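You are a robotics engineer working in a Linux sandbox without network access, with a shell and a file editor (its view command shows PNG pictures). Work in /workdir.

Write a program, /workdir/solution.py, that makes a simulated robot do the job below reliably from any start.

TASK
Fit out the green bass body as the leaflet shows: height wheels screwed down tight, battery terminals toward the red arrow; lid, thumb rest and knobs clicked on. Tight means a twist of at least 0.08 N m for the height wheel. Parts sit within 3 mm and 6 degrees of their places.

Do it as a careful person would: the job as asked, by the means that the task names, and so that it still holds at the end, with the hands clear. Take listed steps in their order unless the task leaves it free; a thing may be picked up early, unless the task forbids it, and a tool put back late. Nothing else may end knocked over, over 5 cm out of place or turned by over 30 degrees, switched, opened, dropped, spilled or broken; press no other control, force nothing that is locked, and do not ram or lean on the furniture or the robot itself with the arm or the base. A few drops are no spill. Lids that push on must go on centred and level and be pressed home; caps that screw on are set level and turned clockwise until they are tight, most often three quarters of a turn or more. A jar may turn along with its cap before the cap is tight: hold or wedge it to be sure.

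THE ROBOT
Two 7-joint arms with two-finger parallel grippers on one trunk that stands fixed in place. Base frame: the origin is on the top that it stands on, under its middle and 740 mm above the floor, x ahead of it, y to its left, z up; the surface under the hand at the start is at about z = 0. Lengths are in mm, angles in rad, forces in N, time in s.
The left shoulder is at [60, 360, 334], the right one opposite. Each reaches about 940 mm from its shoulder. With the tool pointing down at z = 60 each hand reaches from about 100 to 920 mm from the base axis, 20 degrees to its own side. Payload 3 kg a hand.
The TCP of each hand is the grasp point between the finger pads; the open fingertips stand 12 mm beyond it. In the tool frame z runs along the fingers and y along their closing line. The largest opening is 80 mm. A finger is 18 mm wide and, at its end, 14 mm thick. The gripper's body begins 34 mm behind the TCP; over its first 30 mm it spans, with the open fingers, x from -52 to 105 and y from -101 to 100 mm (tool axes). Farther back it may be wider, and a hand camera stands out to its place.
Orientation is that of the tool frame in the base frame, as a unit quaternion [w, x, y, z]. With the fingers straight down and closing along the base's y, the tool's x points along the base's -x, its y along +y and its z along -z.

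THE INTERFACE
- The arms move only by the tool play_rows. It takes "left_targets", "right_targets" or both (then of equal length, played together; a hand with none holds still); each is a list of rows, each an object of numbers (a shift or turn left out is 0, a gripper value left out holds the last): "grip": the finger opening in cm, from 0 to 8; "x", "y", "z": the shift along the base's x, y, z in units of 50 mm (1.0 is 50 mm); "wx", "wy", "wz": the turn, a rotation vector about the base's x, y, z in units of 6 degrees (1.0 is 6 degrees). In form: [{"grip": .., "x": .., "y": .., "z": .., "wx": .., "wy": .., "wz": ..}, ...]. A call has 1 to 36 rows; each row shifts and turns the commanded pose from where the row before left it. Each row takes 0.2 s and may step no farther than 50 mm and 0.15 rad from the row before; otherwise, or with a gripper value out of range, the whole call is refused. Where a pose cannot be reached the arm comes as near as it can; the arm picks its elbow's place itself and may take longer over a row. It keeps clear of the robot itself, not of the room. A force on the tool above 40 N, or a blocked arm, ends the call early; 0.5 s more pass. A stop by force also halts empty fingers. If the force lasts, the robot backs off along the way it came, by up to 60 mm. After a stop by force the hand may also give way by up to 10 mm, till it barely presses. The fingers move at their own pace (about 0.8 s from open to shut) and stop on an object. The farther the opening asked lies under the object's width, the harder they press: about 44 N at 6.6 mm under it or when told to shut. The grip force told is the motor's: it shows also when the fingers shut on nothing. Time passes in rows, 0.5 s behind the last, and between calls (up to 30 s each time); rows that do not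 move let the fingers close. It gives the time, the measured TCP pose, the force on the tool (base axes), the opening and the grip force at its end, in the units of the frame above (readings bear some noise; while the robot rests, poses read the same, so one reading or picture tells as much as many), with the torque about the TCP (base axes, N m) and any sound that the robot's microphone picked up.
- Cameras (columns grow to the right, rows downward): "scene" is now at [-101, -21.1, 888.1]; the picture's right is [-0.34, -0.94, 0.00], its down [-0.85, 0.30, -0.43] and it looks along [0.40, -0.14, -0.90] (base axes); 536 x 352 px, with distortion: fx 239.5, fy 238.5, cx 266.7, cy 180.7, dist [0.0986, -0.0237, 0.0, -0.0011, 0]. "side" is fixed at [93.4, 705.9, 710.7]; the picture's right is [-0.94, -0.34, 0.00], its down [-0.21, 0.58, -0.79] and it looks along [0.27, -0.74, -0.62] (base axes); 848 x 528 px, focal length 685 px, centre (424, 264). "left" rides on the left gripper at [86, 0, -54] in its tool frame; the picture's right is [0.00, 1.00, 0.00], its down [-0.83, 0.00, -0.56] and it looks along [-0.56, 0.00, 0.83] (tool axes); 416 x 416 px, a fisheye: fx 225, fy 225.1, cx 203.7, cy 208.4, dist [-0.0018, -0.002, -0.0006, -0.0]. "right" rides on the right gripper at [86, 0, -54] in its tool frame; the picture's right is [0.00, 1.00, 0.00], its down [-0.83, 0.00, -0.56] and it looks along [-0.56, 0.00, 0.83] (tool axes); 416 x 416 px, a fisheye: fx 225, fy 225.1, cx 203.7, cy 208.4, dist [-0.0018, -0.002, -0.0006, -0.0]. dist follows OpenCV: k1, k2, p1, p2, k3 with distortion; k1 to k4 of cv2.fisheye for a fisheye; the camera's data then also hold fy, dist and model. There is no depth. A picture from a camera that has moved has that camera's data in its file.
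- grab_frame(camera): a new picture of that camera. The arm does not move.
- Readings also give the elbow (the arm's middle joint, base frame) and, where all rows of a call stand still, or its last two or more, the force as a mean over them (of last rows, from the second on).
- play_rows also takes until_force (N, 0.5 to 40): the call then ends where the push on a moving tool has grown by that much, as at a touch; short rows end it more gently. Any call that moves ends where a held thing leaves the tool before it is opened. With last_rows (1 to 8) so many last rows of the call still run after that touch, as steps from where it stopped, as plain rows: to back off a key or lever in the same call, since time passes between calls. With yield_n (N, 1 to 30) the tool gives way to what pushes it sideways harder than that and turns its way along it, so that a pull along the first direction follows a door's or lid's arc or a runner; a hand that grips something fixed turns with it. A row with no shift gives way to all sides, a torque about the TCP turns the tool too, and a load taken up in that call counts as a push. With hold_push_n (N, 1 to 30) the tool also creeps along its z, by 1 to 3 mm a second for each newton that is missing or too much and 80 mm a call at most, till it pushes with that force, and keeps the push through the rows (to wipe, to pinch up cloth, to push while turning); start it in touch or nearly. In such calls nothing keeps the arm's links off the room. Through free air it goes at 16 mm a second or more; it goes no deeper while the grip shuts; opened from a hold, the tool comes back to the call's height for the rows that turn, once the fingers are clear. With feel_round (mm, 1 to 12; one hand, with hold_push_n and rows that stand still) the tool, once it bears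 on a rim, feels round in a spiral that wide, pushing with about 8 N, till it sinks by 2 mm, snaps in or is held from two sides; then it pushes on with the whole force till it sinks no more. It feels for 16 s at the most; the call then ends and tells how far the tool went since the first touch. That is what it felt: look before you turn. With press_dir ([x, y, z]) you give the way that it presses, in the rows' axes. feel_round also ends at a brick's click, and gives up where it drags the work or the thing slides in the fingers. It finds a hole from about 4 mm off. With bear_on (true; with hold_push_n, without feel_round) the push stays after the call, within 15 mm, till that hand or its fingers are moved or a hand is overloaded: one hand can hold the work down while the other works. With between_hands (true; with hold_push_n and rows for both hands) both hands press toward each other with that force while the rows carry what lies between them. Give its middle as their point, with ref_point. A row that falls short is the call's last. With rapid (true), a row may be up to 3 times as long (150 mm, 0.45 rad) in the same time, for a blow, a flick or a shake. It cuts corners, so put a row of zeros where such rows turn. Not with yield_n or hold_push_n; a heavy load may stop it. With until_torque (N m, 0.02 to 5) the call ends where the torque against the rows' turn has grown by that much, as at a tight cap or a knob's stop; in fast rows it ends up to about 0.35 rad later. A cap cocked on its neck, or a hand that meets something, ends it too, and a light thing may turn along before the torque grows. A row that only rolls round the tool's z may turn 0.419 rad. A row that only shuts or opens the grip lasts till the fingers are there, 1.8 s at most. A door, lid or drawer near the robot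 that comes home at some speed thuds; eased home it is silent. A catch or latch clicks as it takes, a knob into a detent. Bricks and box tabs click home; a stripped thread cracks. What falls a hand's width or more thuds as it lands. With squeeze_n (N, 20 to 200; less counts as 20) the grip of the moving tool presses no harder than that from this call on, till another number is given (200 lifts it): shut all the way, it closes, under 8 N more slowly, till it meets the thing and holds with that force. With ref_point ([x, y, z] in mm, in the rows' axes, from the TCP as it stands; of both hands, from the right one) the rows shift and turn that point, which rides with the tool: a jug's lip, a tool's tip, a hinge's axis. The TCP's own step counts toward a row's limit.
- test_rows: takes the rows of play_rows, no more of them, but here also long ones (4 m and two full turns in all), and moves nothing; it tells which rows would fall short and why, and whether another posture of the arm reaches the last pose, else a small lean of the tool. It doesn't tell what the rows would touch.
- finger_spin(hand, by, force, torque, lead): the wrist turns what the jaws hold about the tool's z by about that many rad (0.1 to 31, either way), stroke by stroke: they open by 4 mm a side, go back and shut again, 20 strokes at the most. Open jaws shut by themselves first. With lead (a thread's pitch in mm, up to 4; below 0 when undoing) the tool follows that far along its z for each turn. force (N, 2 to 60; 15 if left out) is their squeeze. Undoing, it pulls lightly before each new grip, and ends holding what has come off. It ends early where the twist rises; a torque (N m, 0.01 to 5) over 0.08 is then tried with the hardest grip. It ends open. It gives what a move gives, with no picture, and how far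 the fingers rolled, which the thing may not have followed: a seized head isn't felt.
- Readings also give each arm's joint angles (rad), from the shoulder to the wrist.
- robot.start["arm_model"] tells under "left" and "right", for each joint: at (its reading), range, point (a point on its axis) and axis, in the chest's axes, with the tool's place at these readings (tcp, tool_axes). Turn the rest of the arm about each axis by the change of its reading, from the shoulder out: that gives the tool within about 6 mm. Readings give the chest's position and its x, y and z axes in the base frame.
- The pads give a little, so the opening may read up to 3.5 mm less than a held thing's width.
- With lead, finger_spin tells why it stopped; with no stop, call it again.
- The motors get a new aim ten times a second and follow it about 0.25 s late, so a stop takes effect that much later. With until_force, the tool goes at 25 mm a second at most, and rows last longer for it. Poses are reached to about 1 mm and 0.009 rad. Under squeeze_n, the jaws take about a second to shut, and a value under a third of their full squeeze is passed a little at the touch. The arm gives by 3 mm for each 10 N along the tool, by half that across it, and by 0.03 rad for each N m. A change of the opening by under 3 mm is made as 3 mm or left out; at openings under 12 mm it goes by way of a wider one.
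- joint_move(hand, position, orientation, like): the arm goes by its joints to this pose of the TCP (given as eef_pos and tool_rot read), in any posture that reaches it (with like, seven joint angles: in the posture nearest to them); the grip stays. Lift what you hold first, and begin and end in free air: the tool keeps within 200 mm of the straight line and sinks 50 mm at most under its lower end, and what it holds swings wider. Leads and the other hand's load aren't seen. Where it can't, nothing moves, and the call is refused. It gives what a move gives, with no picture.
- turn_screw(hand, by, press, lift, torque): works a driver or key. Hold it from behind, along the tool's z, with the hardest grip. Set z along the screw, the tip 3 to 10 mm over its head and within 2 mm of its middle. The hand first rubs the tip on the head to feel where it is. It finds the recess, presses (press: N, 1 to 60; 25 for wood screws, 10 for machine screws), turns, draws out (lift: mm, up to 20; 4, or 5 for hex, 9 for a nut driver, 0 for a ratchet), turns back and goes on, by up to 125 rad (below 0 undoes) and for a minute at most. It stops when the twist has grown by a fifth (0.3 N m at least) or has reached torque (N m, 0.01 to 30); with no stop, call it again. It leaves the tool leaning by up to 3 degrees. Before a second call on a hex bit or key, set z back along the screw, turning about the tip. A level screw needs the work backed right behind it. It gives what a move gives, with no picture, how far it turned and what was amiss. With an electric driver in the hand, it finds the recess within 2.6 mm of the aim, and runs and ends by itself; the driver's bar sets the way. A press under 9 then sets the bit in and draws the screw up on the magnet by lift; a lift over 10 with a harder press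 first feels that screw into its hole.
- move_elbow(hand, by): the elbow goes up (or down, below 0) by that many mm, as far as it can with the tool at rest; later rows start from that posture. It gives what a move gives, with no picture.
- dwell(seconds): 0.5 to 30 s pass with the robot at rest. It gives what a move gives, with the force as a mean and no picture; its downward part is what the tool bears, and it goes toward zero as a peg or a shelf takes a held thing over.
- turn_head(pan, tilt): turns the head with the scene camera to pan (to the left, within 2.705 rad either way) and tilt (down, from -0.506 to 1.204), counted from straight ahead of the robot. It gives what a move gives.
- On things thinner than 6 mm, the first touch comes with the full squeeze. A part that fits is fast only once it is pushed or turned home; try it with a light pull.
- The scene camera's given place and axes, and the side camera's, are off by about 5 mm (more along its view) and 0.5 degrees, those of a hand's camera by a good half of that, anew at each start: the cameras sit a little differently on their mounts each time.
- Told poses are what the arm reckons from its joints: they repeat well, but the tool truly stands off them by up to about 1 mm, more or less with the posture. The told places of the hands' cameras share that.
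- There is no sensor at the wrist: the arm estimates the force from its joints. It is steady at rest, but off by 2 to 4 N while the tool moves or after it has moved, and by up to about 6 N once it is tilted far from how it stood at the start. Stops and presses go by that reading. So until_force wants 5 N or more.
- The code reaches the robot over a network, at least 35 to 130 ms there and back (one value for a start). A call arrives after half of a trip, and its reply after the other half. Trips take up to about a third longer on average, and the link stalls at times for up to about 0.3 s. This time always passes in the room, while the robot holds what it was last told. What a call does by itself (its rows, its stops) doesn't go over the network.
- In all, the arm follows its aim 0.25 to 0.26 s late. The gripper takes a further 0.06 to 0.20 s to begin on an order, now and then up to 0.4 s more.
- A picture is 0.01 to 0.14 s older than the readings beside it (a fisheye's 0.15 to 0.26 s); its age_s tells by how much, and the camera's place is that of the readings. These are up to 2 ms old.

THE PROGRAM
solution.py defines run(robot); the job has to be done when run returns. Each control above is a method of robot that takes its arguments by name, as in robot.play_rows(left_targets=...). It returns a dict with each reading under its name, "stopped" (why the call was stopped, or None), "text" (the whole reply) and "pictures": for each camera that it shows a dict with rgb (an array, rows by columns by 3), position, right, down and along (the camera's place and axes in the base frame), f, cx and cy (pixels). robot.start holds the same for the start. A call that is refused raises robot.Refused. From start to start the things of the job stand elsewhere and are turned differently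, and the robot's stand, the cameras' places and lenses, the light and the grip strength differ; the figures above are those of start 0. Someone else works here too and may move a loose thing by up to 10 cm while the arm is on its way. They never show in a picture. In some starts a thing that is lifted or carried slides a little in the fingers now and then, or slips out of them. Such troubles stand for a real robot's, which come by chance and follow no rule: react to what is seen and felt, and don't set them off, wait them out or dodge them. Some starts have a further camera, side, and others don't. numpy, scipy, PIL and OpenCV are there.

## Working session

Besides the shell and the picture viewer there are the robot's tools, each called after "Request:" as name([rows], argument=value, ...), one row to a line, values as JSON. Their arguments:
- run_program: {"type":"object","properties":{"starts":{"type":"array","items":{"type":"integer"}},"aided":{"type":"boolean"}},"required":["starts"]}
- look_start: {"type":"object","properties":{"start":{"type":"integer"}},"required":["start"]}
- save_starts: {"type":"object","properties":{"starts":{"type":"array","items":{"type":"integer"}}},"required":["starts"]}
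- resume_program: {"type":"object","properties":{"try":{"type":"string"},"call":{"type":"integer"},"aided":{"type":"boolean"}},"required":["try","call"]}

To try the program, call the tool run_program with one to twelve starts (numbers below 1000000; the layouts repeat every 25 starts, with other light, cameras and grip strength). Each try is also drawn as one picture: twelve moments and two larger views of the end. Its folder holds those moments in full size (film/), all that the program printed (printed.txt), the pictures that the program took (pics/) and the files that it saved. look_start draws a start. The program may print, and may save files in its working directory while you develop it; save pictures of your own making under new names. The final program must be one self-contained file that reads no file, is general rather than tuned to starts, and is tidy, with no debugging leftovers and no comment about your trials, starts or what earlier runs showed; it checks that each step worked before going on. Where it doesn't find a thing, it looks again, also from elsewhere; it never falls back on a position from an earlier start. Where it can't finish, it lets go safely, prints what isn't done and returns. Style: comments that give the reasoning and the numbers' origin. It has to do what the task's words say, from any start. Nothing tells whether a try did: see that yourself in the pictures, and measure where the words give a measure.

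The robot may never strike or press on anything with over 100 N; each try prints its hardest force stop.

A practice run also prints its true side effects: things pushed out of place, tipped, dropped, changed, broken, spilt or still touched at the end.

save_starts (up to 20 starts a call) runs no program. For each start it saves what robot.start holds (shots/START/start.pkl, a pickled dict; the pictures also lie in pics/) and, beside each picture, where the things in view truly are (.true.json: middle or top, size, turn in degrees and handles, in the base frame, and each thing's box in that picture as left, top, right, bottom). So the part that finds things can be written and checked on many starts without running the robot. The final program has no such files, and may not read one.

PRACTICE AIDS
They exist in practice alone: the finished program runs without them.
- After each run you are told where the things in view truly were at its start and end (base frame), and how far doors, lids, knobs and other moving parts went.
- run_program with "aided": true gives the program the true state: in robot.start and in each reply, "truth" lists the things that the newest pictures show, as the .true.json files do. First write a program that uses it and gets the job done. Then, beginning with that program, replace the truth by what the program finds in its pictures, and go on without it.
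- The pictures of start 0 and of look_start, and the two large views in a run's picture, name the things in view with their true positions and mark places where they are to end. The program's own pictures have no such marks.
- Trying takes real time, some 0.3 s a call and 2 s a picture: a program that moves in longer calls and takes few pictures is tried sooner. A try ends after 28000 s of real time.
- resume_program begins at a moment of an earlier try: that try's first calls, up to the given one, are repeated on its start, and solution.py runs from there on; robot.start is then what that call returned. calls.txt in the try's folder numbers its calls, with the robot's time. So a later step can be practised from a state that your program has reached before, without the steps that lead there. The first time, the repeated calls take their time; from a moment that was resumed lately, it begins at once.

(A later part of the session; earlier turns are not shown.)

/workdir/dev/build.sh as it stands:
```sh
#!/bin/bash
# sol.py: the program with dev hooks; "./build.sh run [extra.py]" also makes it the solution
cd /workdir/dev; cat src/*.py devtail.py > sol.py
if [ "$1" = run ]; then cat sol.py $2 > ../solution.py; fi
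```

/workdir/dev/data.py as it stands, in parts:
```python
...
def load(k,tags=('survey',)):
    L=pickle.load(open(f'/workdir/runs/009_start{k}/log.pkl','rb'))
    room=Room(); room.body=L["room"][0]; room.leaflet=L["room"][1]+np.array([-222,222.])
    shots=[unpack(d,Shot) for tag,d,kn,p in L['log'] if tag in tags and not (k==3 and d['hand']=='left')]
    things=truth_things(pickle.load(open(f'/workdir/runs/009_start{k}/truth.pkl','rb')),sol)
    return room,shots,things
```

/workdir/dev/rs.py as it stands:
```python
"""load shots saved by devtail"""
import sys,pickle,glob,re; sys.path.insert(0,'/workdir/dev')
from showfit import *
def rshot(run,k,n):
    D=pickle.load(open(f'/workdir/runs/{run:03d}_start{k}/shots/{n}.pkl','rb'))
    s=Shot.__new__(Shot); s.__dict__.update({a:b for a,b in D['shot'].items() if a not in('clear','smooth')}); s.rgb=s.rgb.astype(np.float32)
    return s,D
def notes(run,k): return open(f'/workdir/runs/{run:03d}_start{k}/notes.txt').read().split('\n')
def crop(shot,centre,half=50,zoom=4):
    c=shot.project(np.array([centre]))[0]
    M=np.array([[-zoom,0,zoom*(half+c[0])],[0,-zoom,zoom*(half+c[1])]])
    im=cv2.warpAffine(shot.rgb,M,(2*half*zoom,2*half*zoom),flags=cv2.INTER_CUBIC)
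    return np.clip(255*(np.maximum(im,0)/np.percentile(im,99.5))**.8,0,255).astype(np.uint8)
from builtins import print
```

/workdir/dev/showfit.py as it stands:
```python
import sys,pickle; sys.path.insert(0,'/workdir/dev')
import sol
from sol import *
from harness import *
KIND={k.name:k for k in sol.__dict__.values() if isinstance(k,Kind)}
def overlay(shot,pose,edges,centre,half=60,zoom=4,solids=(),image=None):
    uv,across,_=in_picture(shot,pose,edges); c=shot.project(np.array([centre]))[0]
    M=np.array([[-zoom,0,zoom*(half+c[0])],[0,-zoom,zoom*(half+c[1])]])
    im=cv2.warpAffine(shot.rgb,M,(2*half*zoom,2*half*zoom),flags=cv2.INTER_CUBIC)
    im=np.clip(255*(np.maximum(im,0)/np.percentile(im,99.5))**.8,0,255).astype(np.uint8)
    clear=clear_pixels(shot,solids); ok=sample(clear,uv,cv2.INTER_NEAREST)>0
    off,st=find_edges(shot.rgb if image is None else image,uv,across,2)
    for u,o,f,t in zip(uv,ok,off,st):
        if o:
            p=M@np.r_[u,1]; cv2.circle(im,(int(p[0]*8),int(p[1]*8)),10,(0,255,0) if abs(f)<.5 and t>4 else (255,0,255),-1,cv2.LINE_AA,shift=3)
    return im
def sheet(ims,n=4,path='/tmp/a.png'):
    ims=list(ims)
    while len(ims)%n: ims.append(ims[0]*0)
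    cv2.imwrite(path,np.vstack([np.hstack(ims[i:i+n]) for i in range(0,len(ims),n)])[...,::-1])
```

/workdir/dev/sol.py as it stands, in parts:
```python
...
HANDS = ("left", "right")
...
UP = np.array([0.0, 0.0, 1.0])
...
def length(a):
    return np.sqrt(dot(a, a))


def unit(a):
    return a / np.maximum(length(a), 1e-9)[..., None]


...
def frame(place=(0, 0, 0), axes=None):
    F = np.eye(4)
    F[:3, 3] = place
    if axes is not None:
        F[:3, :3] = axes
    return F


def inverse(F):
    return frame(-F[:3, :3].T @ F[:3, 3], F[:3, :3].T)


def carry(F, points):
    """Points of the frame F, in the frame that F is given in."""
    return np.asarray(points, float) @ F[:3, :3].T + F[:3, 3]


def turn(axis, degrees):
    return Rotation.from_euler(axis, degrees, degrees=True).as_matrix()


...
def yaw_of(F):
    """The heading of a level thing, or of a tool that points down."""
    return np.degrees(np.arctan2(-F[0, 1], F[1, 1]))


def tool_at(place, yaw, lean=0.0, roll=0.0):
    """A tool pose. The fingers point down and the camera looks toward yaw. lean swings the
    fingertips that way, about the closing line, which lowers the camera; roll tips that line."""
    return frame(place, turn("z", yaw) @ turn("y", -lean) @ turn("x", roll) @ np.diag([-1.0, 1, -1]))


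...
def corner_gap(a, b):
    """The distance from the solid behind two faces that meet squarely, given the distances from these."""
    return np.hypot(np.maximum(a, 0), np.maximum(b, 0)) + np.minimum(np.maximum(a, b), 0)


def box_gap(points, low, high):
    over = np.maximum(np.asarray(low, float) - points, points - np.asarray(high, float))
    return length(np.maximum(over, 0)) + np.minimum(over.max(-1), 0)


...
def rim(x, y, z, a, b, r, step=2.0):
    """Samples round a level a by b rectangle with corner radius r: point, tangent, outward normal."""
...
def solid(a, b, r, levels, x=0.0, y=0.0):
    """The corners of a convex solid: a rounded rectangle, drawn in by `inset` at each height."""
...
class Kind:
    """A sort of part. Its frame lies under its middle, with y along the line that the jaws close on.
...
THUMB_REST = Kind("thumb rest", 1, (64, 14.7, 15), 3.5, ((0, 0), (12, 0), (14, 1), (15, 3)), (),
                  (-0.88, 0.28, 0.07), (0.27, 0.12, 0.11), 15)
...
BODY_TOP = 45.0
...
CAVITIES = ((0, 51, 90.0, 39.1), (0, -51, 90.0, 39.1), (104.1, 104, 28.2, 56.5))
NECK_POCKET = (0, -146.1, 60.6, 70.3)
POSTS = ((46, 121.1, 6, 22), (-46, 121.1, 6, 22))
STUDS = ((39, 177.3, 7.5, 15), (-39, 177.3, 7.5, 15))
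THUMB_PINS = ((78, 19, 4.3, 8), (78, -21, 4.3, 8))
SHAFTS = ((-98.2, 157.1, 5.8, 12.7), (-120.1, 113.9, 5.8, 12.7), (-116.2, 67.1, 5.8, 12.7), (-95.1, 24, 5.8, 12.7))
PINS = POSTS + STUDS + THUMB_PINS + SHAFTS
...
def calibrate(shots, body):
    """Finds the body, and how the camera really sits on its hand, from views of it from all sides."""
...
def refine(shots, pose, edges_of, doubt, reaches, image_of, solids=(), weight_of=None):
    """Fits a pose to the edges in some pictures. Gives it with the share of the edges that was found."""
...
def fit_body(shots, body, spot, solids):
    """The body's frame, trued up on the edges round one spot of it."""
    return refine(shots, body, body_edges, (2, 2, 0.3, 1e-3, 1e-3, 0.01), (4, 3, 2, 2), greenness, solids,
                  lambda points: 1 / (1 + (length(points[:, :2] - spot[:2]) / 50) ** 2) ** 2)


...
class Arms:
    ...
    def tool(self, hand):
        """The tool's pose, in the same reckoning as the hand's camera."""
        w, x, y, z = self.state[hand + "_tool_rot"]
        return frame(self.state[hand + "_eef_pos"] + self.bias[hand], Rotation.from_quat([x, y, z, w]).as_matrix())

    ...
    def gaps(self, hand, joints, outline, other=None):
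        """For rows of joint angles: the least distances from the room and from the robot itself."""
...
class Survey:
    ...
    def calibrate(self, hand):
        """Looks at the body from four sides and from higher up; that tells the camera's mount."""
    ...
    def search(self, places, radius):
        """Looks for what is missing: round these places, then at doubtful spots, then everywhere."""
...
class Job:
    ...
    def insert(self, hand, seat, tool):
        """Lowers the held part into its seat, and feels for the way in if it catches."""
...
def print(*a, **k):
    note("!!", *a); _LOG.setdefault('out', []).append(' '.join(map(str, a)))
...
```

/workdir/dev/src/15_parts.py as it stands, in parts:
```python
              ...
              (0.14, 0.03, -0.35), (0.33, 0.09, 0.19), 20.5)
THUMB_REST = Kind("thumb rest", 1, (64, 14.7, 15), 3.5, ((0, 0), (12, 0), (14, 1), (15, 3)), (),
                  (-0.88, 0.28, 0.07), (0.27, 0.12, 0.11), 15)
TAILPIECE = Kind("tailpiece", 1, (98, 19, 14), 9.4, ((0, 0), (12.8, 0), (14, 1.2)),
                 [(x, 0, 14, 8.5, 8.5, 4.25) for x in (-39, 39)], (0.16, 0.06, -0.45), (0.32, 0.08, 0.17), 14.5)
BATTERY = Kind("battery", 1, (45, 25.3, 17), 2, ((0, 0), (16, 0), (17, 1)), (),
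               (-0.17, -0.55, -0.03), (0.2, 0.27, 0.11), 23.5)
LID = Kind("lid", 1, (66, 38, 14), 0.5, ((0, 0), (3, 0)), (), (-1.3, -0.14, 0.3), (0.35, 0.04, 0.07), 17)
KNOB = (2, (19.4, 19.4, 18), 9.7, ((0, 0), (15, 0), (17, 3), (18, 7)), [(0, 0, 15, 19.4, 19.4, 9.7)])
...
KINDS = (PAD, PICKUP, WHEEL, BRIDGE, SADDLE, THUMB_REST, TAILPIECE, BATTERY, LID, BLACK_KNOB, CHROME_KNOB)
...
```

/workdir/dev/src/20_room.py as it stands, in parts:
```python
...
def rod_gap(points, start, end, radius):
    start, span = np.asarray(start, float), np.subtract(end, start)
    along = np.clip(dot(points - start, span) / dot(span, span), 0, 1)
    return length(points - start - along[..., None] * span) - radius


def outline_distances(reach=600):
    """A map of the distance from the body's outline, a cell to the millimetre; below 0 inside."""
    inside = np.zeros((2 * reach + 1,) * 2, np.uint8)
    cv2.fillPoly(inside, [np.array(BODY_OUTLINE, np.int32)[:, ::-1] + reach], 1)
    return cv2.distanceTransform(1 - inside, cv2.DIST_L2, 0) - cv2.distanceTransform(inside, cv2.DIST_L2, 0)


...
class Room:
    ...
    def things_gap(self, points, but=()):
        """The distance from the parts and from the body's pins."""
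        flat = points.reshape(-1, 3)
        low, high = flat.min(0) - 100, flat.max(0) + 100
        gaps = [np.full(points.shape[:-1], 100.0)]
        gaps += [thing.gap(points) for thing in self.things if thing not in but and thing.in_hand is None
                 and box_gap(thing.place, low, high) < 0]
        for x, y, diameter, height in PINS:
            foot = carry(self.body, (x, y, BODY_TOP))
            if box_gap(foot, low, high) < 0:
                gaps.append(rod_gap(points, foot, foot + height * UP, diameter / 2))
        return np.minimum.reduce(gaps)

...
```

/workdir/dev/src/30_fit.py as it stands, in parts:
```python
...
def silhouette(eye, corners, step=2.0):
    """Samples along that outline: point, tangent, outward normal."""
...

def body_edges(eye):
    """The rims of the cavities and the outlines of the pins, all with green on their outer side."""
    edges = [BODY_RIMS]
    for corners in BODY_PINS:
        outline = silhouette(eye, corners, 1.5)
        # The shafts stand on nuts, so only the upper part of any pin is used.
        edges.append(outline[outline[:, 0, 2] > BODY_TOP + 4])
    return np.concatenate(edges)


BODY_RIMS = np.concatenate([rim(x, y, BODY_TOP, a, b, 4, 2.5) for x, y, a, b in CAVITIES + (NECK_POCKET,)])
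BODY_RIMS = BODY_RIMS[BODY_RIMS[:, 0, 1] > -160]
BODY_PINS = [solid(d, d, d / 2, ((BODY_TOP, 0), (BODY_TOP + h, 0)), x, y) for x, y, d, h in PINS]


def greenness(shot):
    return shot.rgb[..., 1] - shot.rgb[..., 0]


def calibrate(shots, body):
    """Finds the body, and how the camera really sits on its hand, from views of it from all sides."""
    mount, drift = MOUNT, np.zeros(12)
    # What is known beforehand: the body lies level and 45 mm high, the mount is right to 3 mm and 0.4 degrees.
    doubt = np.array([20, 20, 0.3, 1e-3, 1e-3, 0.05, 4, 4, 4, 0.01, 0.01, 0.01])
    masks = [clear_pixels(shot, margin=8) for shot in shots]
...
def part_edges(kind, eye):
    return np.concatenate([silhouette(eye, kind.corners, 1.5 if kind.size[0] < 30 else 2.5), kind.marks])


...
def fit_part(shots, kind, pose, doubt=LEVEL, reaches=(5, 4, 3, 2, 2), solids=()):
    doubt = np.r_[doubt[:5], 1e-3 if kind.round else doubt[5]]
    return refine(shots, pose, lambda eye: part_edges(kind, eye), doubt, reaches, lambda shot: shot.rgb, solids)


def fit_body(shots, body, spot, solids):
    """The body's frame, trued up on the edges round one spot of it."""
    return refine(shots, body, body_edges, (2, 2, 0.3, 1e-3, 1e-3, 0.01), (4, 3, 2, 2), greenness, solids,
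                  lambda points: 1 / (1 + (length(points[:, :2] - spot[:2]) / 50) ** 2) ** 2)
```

```bash
cd /workdir/dev; python - <<'E'
p='src/30_fit.py'; s=open(p).read()
a=s.index("def body_edges(eye):"); b=s.index("def greenness")
s=s[:a]+'''def body_edges(eye):
    """The rims of the cavities and the outlines of the pins and nuts, all with green on their outer side."""
    edges = [BODY_RIMS]
    for corners in BODY_PINS:
        outline = silhouette(eye, corners, 1.5)
        # A pin's foot lies in its own shadow.
        edges.append(outline[outline[:, 0, 2] > BODY_TOP + 4])
    for nut, shaft in zip(NUTS, SHAFTS):
        outline = silhouette(eye, nut, 1.0)
        rays = unit(eye - outline[:, 0])
        sight = outline[:, None, 0] + np.arange(0, 25, 2.0)[:, None] * rays[:, None]
        edges.append(outline[pin_gap(sight, *shaft).min(1) > 0.8])
    return np.concatenate(edges)


BODY_RIMS = np.concatenate([rim(x, y, BODY_TOP, a, b, 4, 2.5) for x, y, a, b in CAVITIES + (NECK_POCKET,)])
BODY_RIMS = BODY_RIMS[BODY_RIMS[:, 0, 1] > -160]
BODY_PINS = [solid(d, d, d / 2, ((BODY_TOP, 0), (BODY_TOP + h, 0)), x, y) for x, y, d, h in POSTS + STUDS + THUMB_PINS]
# From above, a shaft lies within the outline of its nut, which is 12 mm across the flats.
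NUTS = [np.array([turn("z", 60 * k)[:, 0] * 6.93 + (x, y, BODY_TOP + z) for k in range(6) for z in (0, 2)])
        for x, y, _, _ in SHAFTS]


'''+s[b:]
open(p,'w').write(s)
p='src/20_room.py'; s=open(p).read()
s=s.replace('''def outline_distances(''','''def pin_gap(points, x, y, diameter, height):
    """The distance from one of the body's pins, for points in the body's frame."""
    return corner_gap(length(points[..., :2] - (x, y)) - diameter / 2, points[..., 2] - BODY_TOP - height)


def outline_distances(''')
s=s.replace('''        for x, y, diameter, height in PINS:
            foot = carry(self.body, (x, y, BODY_TOP))
            if box_gap(foot, low, high) < 0:
                gaps.append(rod_gap(points, foot, foot + height * UP, diameter / 2))
''','''        pins = [pin for pin in PINS if box_gap(carry(self.body, (*pin[:2], BODY_TOP)), low, high) < 0]
        if pins:
            on_body = carry(inverse(self.body), points)
            gaps += [pin_gap(on_body, *pin) for pin in pins]
''')
open(p,'w').write(s)
E
./build.sh; grep -n "grab_frame" ../runs/013_start25/spy.txt | head -30 | cut -c1-110 | awk '{print NR, $0}' | cut -c1-100 | head -24; python - <<'E'
import sys; sys.path.insert(0,'/workdir/dev')
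from rs import *
s,D=rshot(13,25,190 if 0 else 180); 
for t in D['truth']: print({k:v for k,v in t.items() if k in('name','centre','turn','size','tilt','top')})
E
```

```text
1 3:3 t=2.5 grab_frame {'camera': 'scene'} ->  
2 7:7 t=8.5 grab_frame {'camera': 'scene'} ->  
3 10:10 t=13.6 grab_frame {'camera': 'left'} ->  
4 13:13 t=18.6 grab_frame {'camera': 'left'} ->  
5 16:16 t=22.8 grab_frame {'camera': 'left'} ->  
6 19:19 t=27.1 grab_frame {'camera': 'left'} ->  
7 22:22 t=31.3 grab_frame {'camera': 'left'} ->  
8 25:25 t=35.9 grab_frame {'camera': 'left'} ->  
9 28:28 t=39.7 grab_frame {'camera': 'left'} ->  
10 31:31 t=43.0 grab_frame {'camera': 'left'} ->  
11 34:34 t=46.9 grab_frame {'camera': 'left'} ->  
12 37:37 t=51.2 grab_frame {'camera': 'left'} ->  
13 41:41 t=59.1 grab_frame {'camera': 'right'} ->  
14 44:44 t=64.0 grab_frame {'camera': 'right'} ->  
15 47:47 t=68.1 grab_frame {'camera': 'right'} ->  
16 50:50 t=72.2 grab_frame {'camera': 'right'} ->  
17 53:53 t=76.2 grab_frame {'camera': 'right'} ->  
18 56:56 t=81.6 grab_frame {'camera': 'right'} ->  
19 59:59 t=85.3 grab_frame {'camera': 'right'} ->  
20 62:62 t=89.5 grab_frame {'camera': 'right'} ->  
21 65:65 t=94.0 grab_frame {'camera': 'right'} ->  
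22 68:68 t=101.4 grab_frame {'camera': 'right'} ->  
23 71:71 t=137.4 grab_frame {'camera': 'right'} ->  
24 75:75 t=140.7 grab_frame {'camera': 'right'} ->  
{'name': 'pickup pad', 'centre': [325.0, -227.0, 32.0], 'size': [32.0, 82.0, 11.0], 'tilt': 0}
{'name': 'soapbar pickup', 'centre': [324.0, -227.0, 47.0], 'size': [38.0, 89.0, 20.0], 'tilt': 0}
{'name': 'pickup pad', 'centre': [323.0, -124.0, 32.0], 'size': [32.0, 82.0, 11.0], 'tilt': 0}
{'name': 'soapbar pickup', 'centre': [323.0, -124.0, 47.0], 'size': [38.0, 89.0, 20.0], 'tilt': 0}
{'name': 'bridge bar', 'centre': [322.0, -55.0, 59.0], 'size': [26.0, 112.0, 11.0], 'tilt': 0}
{'name': 'saddle', 'centre': [313.0, -55.0, 67.0], 'size': [16.0, 13.0, 15.0], 'tilt': 0}
{'name': 'saddle', 'centre': [332.0, -55.0, 67.0], 'size': [16.0, 13.0, 15.0], 'tilt': 0}
{'name': 'saddle', 'centre': [351.0, -54.0, 67.0], 'size': [16.0, 13.0, 15.0], 'tilt': 0}
{'name': 'saddle', 'centre': [294.0, -55.0, 67.0], 'size': [16.0, 13.0, 15.0], 'tilt': 0}
{'name': 'tailpiece', 'centre': [321.0, 2.0, 52.0], 'size': [19.0, 98.0, 14.0], 'tilt': 0}
{'name': 'nine-volt battery', 'centre': [427.0, -72.0, 35.0], 'size': [49.0, 26.0, 17.0], 'tilt': 0}
{'name': 'height wheel', 'centre': [276.0, -55.0, 49.0], 'size': [22.0, 22.0, 8.0], 'tilt': 0}
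{'name': 'height wheel', 'centre': [368.0, -54.0, 49.0], 'size': [22.0, 22.0, 8.0], 'tilt': 0}
{'name': 'battery lid', 'centre': [427.0, -70.0, 51.0], 'size': [66.0, 38.0, 14.0], 'tilt': 0}
{'name': 'wooden thumb rest', 'centre': [402.0, -176.0, 53.0], 'size': [64.0, 15.0, 15.0], 'tilt': 0}
{'name': 'black knurled knob', 'centre': [202.0, -63.0, 56.0], 'size': [21.0, 21.0, 18.0], 'tilt': 0}
```

```bash
cd /workdir/dev; cat > /tmp/k3.py <<'E'
import sys; sys.path.insert(0,'/workdir/dev')
from rs import *
res=[];mounts=[]
for k in range(25,37):
    shots=[rshot(13,k,n)[0] for n in range(3,22)]
    st=pickle.load(open(f'/workdir/runs/013_start{k}/state0.pkl','rb'))
    for hand in HANDS:
        S=[s for s in shots if s.hand==hand][:5]
        body,mount,share=calibrate(S,st['body'][hand])
        d=inverse(st['body'][hand])@body; m=inverse(st['mount'][hand])@mount
        row=[]
        for i,nut in enumerate(NUTS):
            def edges(eye):
                o=silhouette(eye,nut,1.0); rays=unit(eye-o[:,0]); sight=o[:,None,0]+np.arange(0,25,2.0)[:,None]*rays[:,None]
                return o[pin_gap(sight,*SHAFTS[i]).min(1)>0.8]
            pose,sh=refine(S,body,edges,(2,2,1,1e-3,1e-3,1e-4),(3,2,2),greenness)
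            row.append(np.r_[(inverse(body)@pose)[:3,3],sh])
        res.append(row)
        if k<28: print(k,hand,round(share,2),d[:3,3],m[:3,3])
res=np.array(res); print(res.mean(0)); print(res.std(0))
E
python /tmp/k3.py
```

```text
25 left 0.88 [-0.07  0.03 -0.  ] [-0.01 -0.07  0.07]
25 right 0.87 [-0.09  0.04  0.01] [-0.01 -0.1   0.11]
26 left 0.83 [-0.12  0.05  0.01] [-0.  -0.1  0.1]
26 right 0.8 [-0.12  0.06 -0.  ] [ 0.   -0.11  0.15]
27 left 0.88 [-0.1   0.07 -0.03] [ 0.05 -0.04  0.15]
27 right 0.91 [-0.12  0.07 -0.03] [-0.   -0.14  0.17]
[[ 0.2  -0.02  0.35  0.75]
 [ 0.08  0.12  0.44  0.79]
 [ 0.15 -0.09  0.4   0.82]
 [ 0.19  0.1   0.76  0.82]]
[[0.2  0.24 0.29 0.1 ]
 [0.29 0.15 0.35 0.06]
 [0.23 0.07 0.28 0.05]
 [0.17 0.11 0.23 0.03]]
```

```bash
cd /workdir/dev; sed -i 's/^SHAFTS = .*/SHAFTS = ((-98, 157, 5.8, 12.7), (-120, 114, 5.8, 12.7), (-116, 67, 5.8, 12.7), (-95, 24, 5.8, 12.7))/' src/15_parts.py; ./build.sh; cat > /tmp/k4.py <<'E'
import sys; sys.path.insert(0,'/workdir/dev')
from rs import *
num=lambda s:[float(x) for x in re.findall(r'-?\d+\.\d*',s)]
OLD=((-98.2, 157.1), (-120.1, 113.9), (-116.2, 67.1), (-95.1, 24))
rows=[]
for k in (25,26,27,28,32,33,35):
    L=notes(13,k)
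    for i,line in enumerate(L):
        if ' body [' not in line: continue
        n=int(re.search(r's(\d+)\]',line).group(1))
        s,D=rshot(13,k,n)
        if not D['load'] or 'knob' not in D['load'][0]: continue
        rest=[]
        for l in L[i+1:]:
            if ' body [' in l or '==' in l: break
            rest.append(l)
        at=[l for l in rest if 'in at' in l]
        if not at: continue
        done=sum('knob' in t[0] and t[2] is not None for t in D['things']); x,y,_,_=SHAFTS[done]
        st=pickle.load(open(f'/workdir/runs/013_start{k}/state15.pkl','rb')); B=st['body'][s.hand]
        solids=[carry(B@t[2],KIND[t[0]].corners) for t in D['things'] if t[2] is not None]
        found,share=fit_body([s],B,np.array([x,y,47.]),solids)
        new=carry(inverse(B)@found,(x,y,47))[:2]
        old=np.array(OLD[done])+num(line.split('body')[1])[:2]
        v=num(at[0].split('in at')[1]); T=tool_at((0,0,0),v[2])
        actual=old+(T[:3,:3]@[v[0],v[1],0])[:2]
        toolxy=lambda d:(T[:3,:3].T@np.r_[d,0])[:2]
        held=[num(l.split('knob')[1])[:2] for l in rest if ' held ' in l]
        rows.append((*toolxy(actual-old),*toolxy(actual-new)))
        print(k,done,s.hand,round(share,2),'old',toolxy(actual-old),'new',toolxy(actual-new),'inhand',D['load'][1][:2,3])
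print(np.median(rows,0),np.median(np.abs(rows),0))
E
python /tmp/k4.py
```

```text
Traceback (most recent call last):
  File "/tmp/k4.py", line 28, in <module>
    held=[num(l.split('knob')[1])[:2] for l in rest if ' held ' in l]
              ~~~~~~~~~~~~~~~^^^
IndexError: list index out of range
```

```bash
cd /workdir/dev; sed -i "/held=\[num/d" /tmp/k4.py; python /tmp/k4.py
```

```text
25 0 right 0.83 old [ 0.81 -0.18] new [-0.06  0.04] inhand [ 0.11 -0.  ]
25 1 left 0.8 old [-0.59 -0.74] new [ 0.31 -0.08] inhand [0.14 0.  ]
25 2 right 0.81 old [1.29 2.8 ] new [0.84 1.22] inhand [0.27 0.  ]
25 3 right 0.23 old [ 0.99 -1.38] new [ 1.82 -0.83] inhand [0.02 0.  ]
26 0 left 0.77 old [ 1.17 -0.15] new [0.58 0.01] inhand [ 0.09 -0.  ]
26 1 left 0.8 old [ 0.71 -0.48] new [0.09 0.39] inhand [0.22 0.  ]
26 2 right 0.69 old [-0.24 -0.22] new [-0.61 -0.34] inhand [ 0. -0.]
26 3 right 0.56 old [-0.12  0.74] new [-0.56 -0.42] inhand [ 0.08 -0.  ]
27 0 right 0.8 old [ 0.59 -1.12] new [ 0.12 -0.68] inhand [-0.81  0.  ]
27 1 right 0.77 old [ 0.7  -0.86] new [ 0.37 -0.2 ] inhand [-0.24  0.  ]
27 2 right 0.78 old [-0.34 -1.68] new [-0.51 -0.17] inhand [0.78 0.  ]
27 3 right 0.77 old [-0.15 -1.62] new [0.04 0.08] inhand [-0.45 -0.  ]
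28 0 right 0.8 old [-0.55  1.6 ] new [-0.51  0.05] inhand [0. 0.]
28 1 left 0.81 old [-0.58 -0.29] new [0.41 0.09] inhand [0.01 0.  ]
28 2 right 0.79 old [2.65 2.58] new [1.78 0.9 ] inhand [ 0.36 -0.  ]
28 3 right 0.22 old [ 2.02 -0.9 ] new [ 3.37 -0.63] inhand [ 0.05 -0.  ]
32 0 left 0.8 old [1.41 1.9 ] new [0.87 0.7 ] inhand [0.29 0.  ]
32 1 left 0.77 old [-0.31 -0.76] new [-1.15 -0.09] inhand [-0.02 -0.  ]
32 2 right 0.74 old [1.49 2.81] new [1.02 1.96] inhand [-0.05  0.  ]
32 3 left 0.79 old [-1.37 -1.55] new [-0.2  -0.05] inhand [ 0.17 -0.  ]
33 0 left 0.81 old [1.56 0.14] new [0.62 0.33] inhand [0.39 0.  ]
33 1 left 0.81 old [2.2  0.45] new [1.49 0.39] inhand [-0.07 -0.  ]
33 2 right 0.72 old [1.79 0.07] new [ 0.55 -0.19] inhand [ 0.44 -0.  ]
33 3 right 0.74 old [ 1.57 -0.24] new [ 0.39 -0.07] inhand [-0.94 -0.  ]
35 0 left 0.74 old [ 1.67 -0.77] new [0.75 0.1 ] inhand [-0.38  0.  ]
35 1 left 0.68 old [ 0.74 -0.99] new [0.24 0.42] inhand [ 0.17 -0.  ]
35 2 left 0.78 old [ 2.14 -1.19] new [ 1.6  -0.07] inhand [-0.18 -0.  ]
35 3 right 0.81 old [ 0.2  -0.67] new [-0.87 -0.02] inhand [-0.13  0.  ]
[ 0.78 -0.38  0.38 -0.  ] [0.9  0.82 0.57 0.19]
```

```bash
cd /workdir/dev; sed -i 's/(2, 2, 0.3, 1e-3, 1e-3, 0.01), (4, 3, 2, 2), greenness/(3, 3, 0.3, 1e-3, 1e-3, 0.01), (8, 6, 4, 3, 2, 2), greenness/' src/30_fit.py; ./build.sh; python /tmp/k4.py | awk '$2==3 || NR>28'; cat > /tmp/t1.py <<'E'
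import sys; sys.path.insert(0,'/workdir/dev')
from rs import *
ims=[]
for k in (25,26,28,33):
    L=[l for l in notes(13,k) if 'find_again thumb' in l]
    for l in L[-2:]:
        n=int(re.search(r's(\d+)\]',l).group(1)); s,D=rshot(13,k,n)
        t=[t for t in D['things'] if t[0]=='thumb rest'][0]
        pose,sh=fit_part([s],THUMB_REST,t[1])
        ims.append(overlay(s,pose,part_edges(THUMB_REST,carry(inverse(pose),s.eye)),pose[:3,3]+7*UP,75,2) if 0 else crop(s,pose[:3,3]+7*UP,75,2)); print(k,n,round(sh,2))
sheet(ims,4)
E
python /tmp/t1.py
```

```text
25 3 right 0.82 old [ 0.99 -1.38] new [-0.03 -0.31] inhand [0.02 0.  ]
26 3 right 0.58 old [-0.12  0.74] new [-0.47 -0.55] inhand [ 0.08 -0.  ]
27 3 right 0.77 old [-0.15 -1.62] new [0.04 0.08] inhand [-0.45 -0.  ]
28 3 right 0.79 old [ 2.02 -0.9 ] new [ 0.47 -0.7 ] inhand [ 0.05 -0.  ]
32 3 left 0.79 old [-1.37 -1.55] new [-0.2  -0.05] inhand [ 0.17 -0.  ]
33 3 right 0.74 old [ 1.57 -0.24] new [ 0.33 -0.02] inhand [-0.94 -0.  ]
35 3 right 0.81 old [ 0.2  -0.67] new [-0.87 -0.02] inhand [-0.13  0.  ]
[ 0.78 -0.38  0.32 -0.  ] [0.9  0.82 0.51 0.2 ]
25 95 0.47
25 96 0.39
26 104 0.35
26 105 0.41
28 96 0.43
28 97 0.29
33 95 0.38
33 96 0.24
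```

View /tmp/a.png

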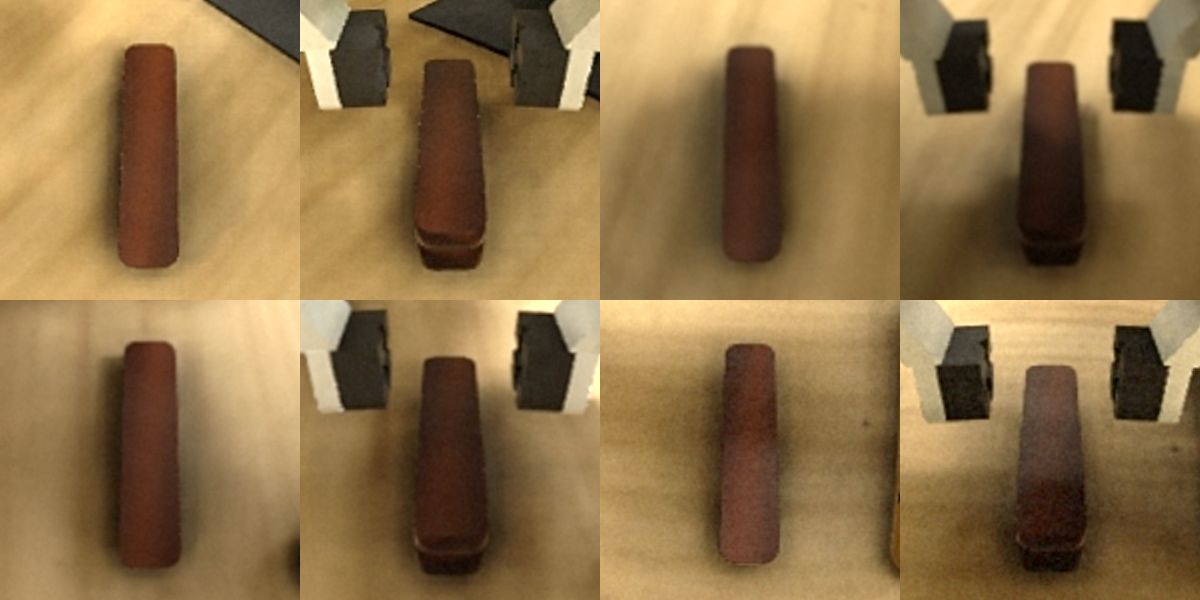

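```bash
cd /workdir/dev; cat > /tmp/t2.py <<'E'
import sys; sys.path.insert(0,'/workdir/dev')
from rs import *
V=[]
for k in (25,26,27,28,32,33,35,31):
    L=[l for l in notes(13,k) if 'find_again thumb' in l]
    if len(L)<2: continue
    S=[rshot(13,k,int(re.search(r's(\d+)\]',l).group(1))) for l in L[-2:]]
    V.append(([s for s,_ in S],[t for t in S[1][1]['things'] if t[0]=='thumb rest'][0][1]))
ims=[]
for S,P in V[:2]:
    pose,sh=fit_part(S,THUMB_REST,P)
    for s in S: ims.append(overlay(s,pose,silhouette(carry(inverse(pose),s.eye),THUMB_REST.corners,2.5),pose[:3,3]+7*UP,65,4)[:,130:390])
sheet(ims,4)
E
python /tmp/t2.py
```

```text
(no output)
```

View /tmp/a.png

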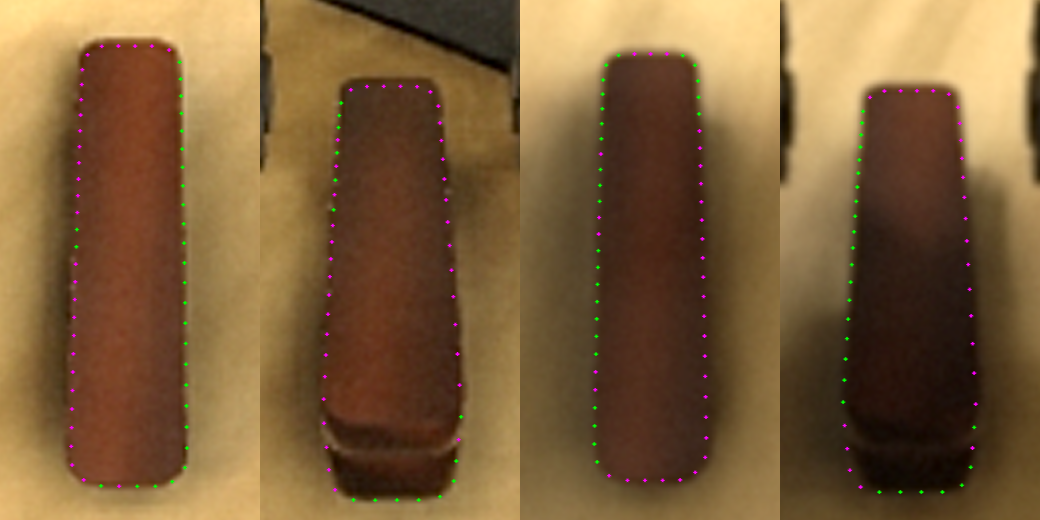

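```bash
cd /workdir/dev; cat >> /tmp/t2.py <<'E'
def score(p):
    a,b,r,hs,ins,h=p
    K=Kind('t',1,(a,b,h),r,((0,0),(hs,0),(h,ins)),(),(0,0,0),(1,1,1),15)
    return np.mean([fit_part(S,K,P,reaches=(4,3,2))[1] for S,P in V])
p=np.array([64,15,3.5,14,1,15.]); best=score(p); print(best,score([64,14.7,3.5,12,3,15]))
for step in (0.6,0.3,0.15):
    for rep in range(2):
        for i in range(6):
            for sgn in (1,-1):
                while True:
                    q=p.copy(); q[i]+=sgn*step
                    if q[3]>q[5]-0.1 or q[4]<0.1: break
                    sc=score(q)
                    if sc>best+1e-3: p,best=q,sc
                    else: break
    print(p,best)
E
time python /tmp/t2.py
```

```text
0.6145253252204899 0.42521647821470043
[64.  15.   4.1 14.6  0.4 15.6] 0.6412105266073179
[63.7 15.   4.1 14.9  0.4 15.6] 0.6473218347085212
[63.7 15.   4.1 14.9  0.4 15.6] 0.6473218347085212
real	0m3.266s
user	0m3.416s
sys	0m0.048s
```

```bash
cd /workdir/dev; python - <<'E'
p='src/15_parts.py'; s=open(p).read()
s=s.replace('(64, 14.7, 15), 3.5, ((0, 0), (12, 0), (14, 1), (15, 3))','(64, 15, 15.5), 4, ((0, 0), (15, 0), (15.5, 0.4))')
open(p,'w').write(s)
E
./build.sh; cat > /tmp/t3.py <<'E'
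import sys; sys.path.insert(0,'/workdir/dev')
from rs import *
import copy as cp
def views(name):
    V=[]
    for k in range(25,37):
        L=notes(13,k)
        for i,l in enumerate(L):
            if f'grip {name}' in l and 'find_again' in L[i-1] and 'find_again' in L[i-2] and len(V)<16:
                S=[rshot(13,k,int(re.search(r's(\d+)\]',x).group(1))) for x in L[i-2:i]]
                c=S[1][0].tool[:3,3]
                T=min([t for t in S[1][1]['things'] if t[0]==name],key=lambda t:length(t[1][:3,3]-c))
                V.append(([s for s,_ in S],T[1]))
    return V
for kind in KINDS:
    V=views(kind.name)
    zs=sorted(set(kind.corners[:,2])); H=zs[-1]
    def score(p):
        a,b,r,hs,ins,h,ib=p
        if kind.round: b=a; r=a/2
        K=Kind('t',1,(a,b,h),r,((0,ib),(min(1.5,hs),0),(hs,0),(h,ins)),(),(0,0,0),(1,1,1),15); K.marks=kind.marks
        return np.mean([fit_part(S,K,P,reaches=(4,3,2))[1] for S,P in V])
    now=np.mean([fit_part(S,kind,P,reaches=(4,3,2))[1] for S,P in V])
    p=np.array([*kind.size[:2],kind.radius,min(kind.shoulder,H-.2),0.5 if 'knob' not in kind.name else 4,H,0.0]); best=score(p); p0=p.copy()
    for step in (0.8,0.4,0.2):
        for i in range(7):
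            for sgn in (1,-1):
                while True:
                    q=p.copy(); q[i]+=sgn*step
                    if q[3]>q[5]-0.1 or q[4]<0.0 or q[6]<0 or q[2]<0.1: break
                    sc=score(q)
                    if sc>best+2e-3: p,best=q,sc
                    else: break
    print(kind.name,len(V),round(now,2),'->',round(best,2),p0,p)
E
time python /tmp/t3.py
```

```text
pad 16 0.76 -> 0.79 [82.  32.   1.5 10.5  0.5 11.   0. ] [82.  32.   2.3 10.1  0.5 11.   0.6]
pickup 16 0.79 -> 0.81 [88.2 37.7  4.5 19.   0.5 19.5  0. ] [89.  37.7  4.5 19.   0.5 19.7  0.8]
height wheel 16 0.62 -> 0.66 [22.4 22.4 11.2  7.5  0.5  8.   0. ] [22.4 22.4 11.2  7.5  0.5  8.8  0.2]
bridge 9 0.77 -> 0.77 [112.   26.    6.5  10.5   0.5  11.    0. ] [112.   26.    6.5  10.5   0.9  11.8   0. ]
saddle 16 0.57 -> 0.61 [13.  15.7  0.5 14.5  0.5 15.   0. ] [13.4 15.7  0.9 13.7  0.5 15.   1.6]
thumb rest 9 0.66 -> 0.66 [64.  15.   4.  15.   0.5 15.5  0. ] [64.  15.   4.  15.   0.5 15.5  0.2]
tailpiece 9 0.69 -> 0.73 [98.  19.   9.4 12.8  0.5 14.   0. ] [98.8 19.2  7.8 12.8  0.7 14.   0. ]
battery 8 0.58 -> 0.65 [45.  25.3  2.  16.   0.5 17.   0. ] [45.  26.1  2.  15.2  0.5 17.   0. ]
lid 7 0.74 -> 0.83 [66.  38.   0.5  2.8  0.5  3.   0. ] [65.8 38.   1.3  2.8  0.5  3.8  1.6]
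black knob 15 0.64 -> 0.69 [19.4 19.4  9.7 15.   4.  18.   0. ] [19.8 19.4  9.7 14.6  2.8 18.   0.8]
chrome knob 16 0.45 -> 0.47 [19.4 19.4  9.7 15.   4.  18.   0. ] [19.4 19.4  9.7 15.8  4.  18.   0.8]
real	0m32.536s
user	0m32.392s
sys	0m0.238s
```

```bash
cd /workdir/dev; python - <<'E'
p='src/15_parts.py'; s=open(p).read()
s=s.replace('(98, 19, 14), 9.4,','(98.4, 19, 14), 8,').replace('(45, 25.3, 17), 2, ((0, 0), (16, 0), (17, 1))','(45, 26, 17), 2, ((0, 0), (15.5, 0), (17, 0.7))').replace('(66, 38, 14), 0.5, ((0, 0), (3, 0))','(66, 38, 14), 1.3, ((0, 1), (1.5, 0), (3, 0), (3.5, 0.5))')
open(p,'w').write(s)
E
cat ../runs/*/spy.txt | grep REFUSED | sed 's/.*} //' | sed 's/[0-9.]\+/N/g' | sort | uniq -c | sort -rn | cut -c1-400 | head; grep -h "REFUSED" ../runs/*/spy.txt | grep -i "tilt\|tip" | cut -c1-520 | head -5
```

```text
    220 it found no way there; nothing moved
```

```bash
cd /workdir/dev; ./build.sh; cat /tmp/p2.py | head -70; python - <<'E'
import sys; sys.path.insert(0,'/workdir/dev')
from rs import *
for k in range(25,37):
    st=pickle.load(open(f'/workdir/runs/013_start{k}/state0.pkl','rb')); print(k,st['room'][:2,3].round(),round(yaw_of(st['room']),1),st['leaflet'].round(),end=' | ')
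E
```

```text
import sys; sys.path.insert(0,'/tmp')
from p import *
import functools; print=functools.partial(sol._print,flush=True)
for k in map(int,sys.argv[1:]):
    room,arms,pl=world(k); t0=time.time()
    job=Job.__new__(Job); job.room,job.arms,job.planner=room,arms,pl; job.survey=Survey(arms,room); job.survey.body={h:room.body for h in HANDS}
    for seat in SEATS:
        for n in range(8):
            t1=time.time()
            plan=job.next_plan(seat); t=plan.thing
            if plan.hold.plain:
                t.pose,t.seat=room.body@seat.pose,seat.pose; break
            print(k,t.kind.name,t.place[:2].round(),d(plan),'q5',plan.joints[4].round(1),'frees' if plan.frees else '',end=' ')
            if plan.drag is not None: t.pose=shifted(t.pose,plan.drag); print(); continue
            h=plan.hand; T=shifted(plan.way[-1],45*UP); q=postures(h,T); q=q[np.abs(q-plan.joints).max(1).argmin()]
            x,y,z,w=Rotation.from_matrix(T[:3,:3]).as_quat(); arms.state={**arms.state,h+'_joint angles':q,h+'_eef_pos':T[:3,3],h+'_tool_rot':[w,x,y,z],h+'_gripper_width':plan.hold.span}
            t.in_hand=inverse(plan.hold.way[-1]); arms.load[h]=t
            st=[s for s in SEATS if s.kind is t.kind][sum(o.kind is t.kind and o.seat is not None for o in room.things)]
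            pose,j=pl.free_spot(h,t,job.seat_cost(st),plan.frees)
            try: r=len(arms.route(h,j,[]))
            except NoWay as e: r='NOWAY'
            print('->',pose[:2,3].round(),'q5',j[4].round(1),'route',r,f'{time.time()-t1:.0f}s')
            t.pose,t.in_hand,arms.load[h]=pose,None,None; arms.state[h+'_joint angles']=PARKED[h]
        else: print('STUCK')
    print(k,'total',round(time.time()-t0))
25 [ 324. -173.] -0.2 [-211.  207.] | 26 [ 325. -124.] -0.2 [-210.  208.] | 27 [374.  75.] 0.2 [-174.  244.] | 28 [ 326. -173.] -0.4 [-209.  209.] | 29 [ 274. -124.] -0.3 [-204.  214.] | 30 [376.  76.] 0.2 [-210.  208.] | 31 [376.  76.] -0.5 [-208.  210.] | 32 [ 324. -175.] -0.4 [-209.  209.] | 33 [ 376. -123.] -0.6 [-215.  203.] | 34 [377.  78.] 0.3 [-211.  207.] | 35 [ 325. -173.] -0.8 [-207.  211.] | 36 [ 277. -123.] -0.1 [-210.  208.] | 
```

```bash
cd /workdir/dev; for k in $(seq 25 36); do echo "== $k: $(grep -c ' grip ' ../runs/013_start$k/notes.txt) grips"; grep -E "TRUE-IN-HAND|slipped|left the tool" ../runs/013_start$k/notes.txt | grep -v "thumb rest\|battery \[" | cut -c1-120 | head -12; done
```

```text
== 25: 23 grips
== 26: 25 grips
[377 t=699 s86] TRUE-IN-HAND saddle [ 1.77 -0.44 -1.44] tilt 0
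[419 t=751 s93] TRUE-IN-HAND saddle [ 1.9  -0.11 -1.29] tilt 0
== 27: 24 grips
== 28: 23 grips
[84 t=149 s26] TRUE-IN-HAND pickup pad [ 0.74 -0.78 -0.64] tilt 2
[87 t=152 s27] TRUE-IN-HAND pickup pad [ 1.31 -0.98 -0.76] tilt 2
[127 t=211 s35] TRUE-IN-HAND pickup pad [ 2.13 -0.93  0.05] tilt 1
[155 t=245 s42] TRUE-IN-HAND soapbar pickup [ 1.92 -1.26  0.22] tilt 0
[406 t=805 s92] TRUE-IN-HAND saddle [ 2.64 -1.3  -0.6 ] tilt 0
[413 t=814 s94] TRUE-IN-HAND saddle [ 2.75 -1.18 -0.58] tilt 0
== 29: 34 grips
== 30: 2 grips
== 31: 21 grips
[266 t=308 s45] TRUE-IN-HAND soapbar pickup [2.13 0.44 0.33] tilt 0
[269 t=312 s46] TRUE-IN-HAND soapbar pickup [1.33 0.29 4.02] tilt 0
[305 t=370 s49] TRUE-IN-HAND soapbar pickup [ 2.14  0.63 -0.09] tilt 0
[313 t=380 s51] TRUE-IN-HAND soapbar pickup [ 2.07  0.77 -0.15] tilt 0
[336 t=408 s56] TRUE-IN-HAND soapbar pickup [2.54 0.36 3.1 ] tilt 0
[339 t=412 s57] TRUE-IN-HAND soapbar pickup [ 2.41 -0.23  3.37] tilt 0
[809 t=1199 s151] STOP play_rows left joints allow a turn about the tool's z of: [6.283, 0.0] | stopped in row 4 (left h
[809 t=1199 s151] !! battery: the battery slipped out of the left hand
== 32: 24 grips
[274 t=525 s64] TRUE-IN-HAND height wheel [ 0.2   1.33 -0.15] tilt 2
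[277 t=528 s65] TRUE-IN-HAND height wheel [ 0.29  0.97 -0.02] tilt 2
== 33: 21 grips
[160 t=234 s42] TRUE-IN-HAND soapbar pickup [ 1.9  -1.16  0.19] tilt 0
[186 t=269 s48] TRUE-IN-HAND soapbar pickup [ 2.1  -0.86 -0.96] tilt 0
== 34: 19 grips
[85 t=148 s27] TRUE-IN-HAND pickup pad [ 2.6  -0.21 -0.57] tilt 0
[90 t=155 s28] TRUE-IN-HAND pickup pad [ 2.1  -1.5   0.37] tilt 0
[93 t=159 s29] TRUE-IN-HAND pickup pad [ 2.49 -1.41  0.16] tilt 0
[188 t=254 s40] TRUE-IN-HAND soapbar pickup [ 1.98 -1.19 -0.17] tilt 0
[233 t=312 s48] TRUE-IN-HAND soapbar pickup [ 1.98 -1.13  0.05] tilt 0
[236 t=316 s49] TRUE-IN-HAND soapbar pickup [ 1.87 -1.43 -0.46] tilt 0
== 35: 26 grips
[88 t=156 s27] TRUE-IN-HAND pickup pad [ 1.42 -1.42 -1.17] tilt 1
[232 t=389 s63] TRUE-IN-HAND pickup pad [ 1.7  -0.48 -7.95] tilt 11
[236 t=395 s64] TRUE-IN-HAND pickup pad [ 1.46 -1.23 -7.48] tilt 11
[239 t=399 s65] TRUE-IN-HAND pickup pad [ 0.96 -1.41 -7.31] tilt 10
[504 t=932 s119] TRUE-IN-HAND saddle [-1.46  1.64 -0.29] tilt 1
== 36: 28 grips
[151 t=233 s38] TRUE-IN-HAND soapbar pickup [ 1.87 -1.27  0.08] tilt 0
```

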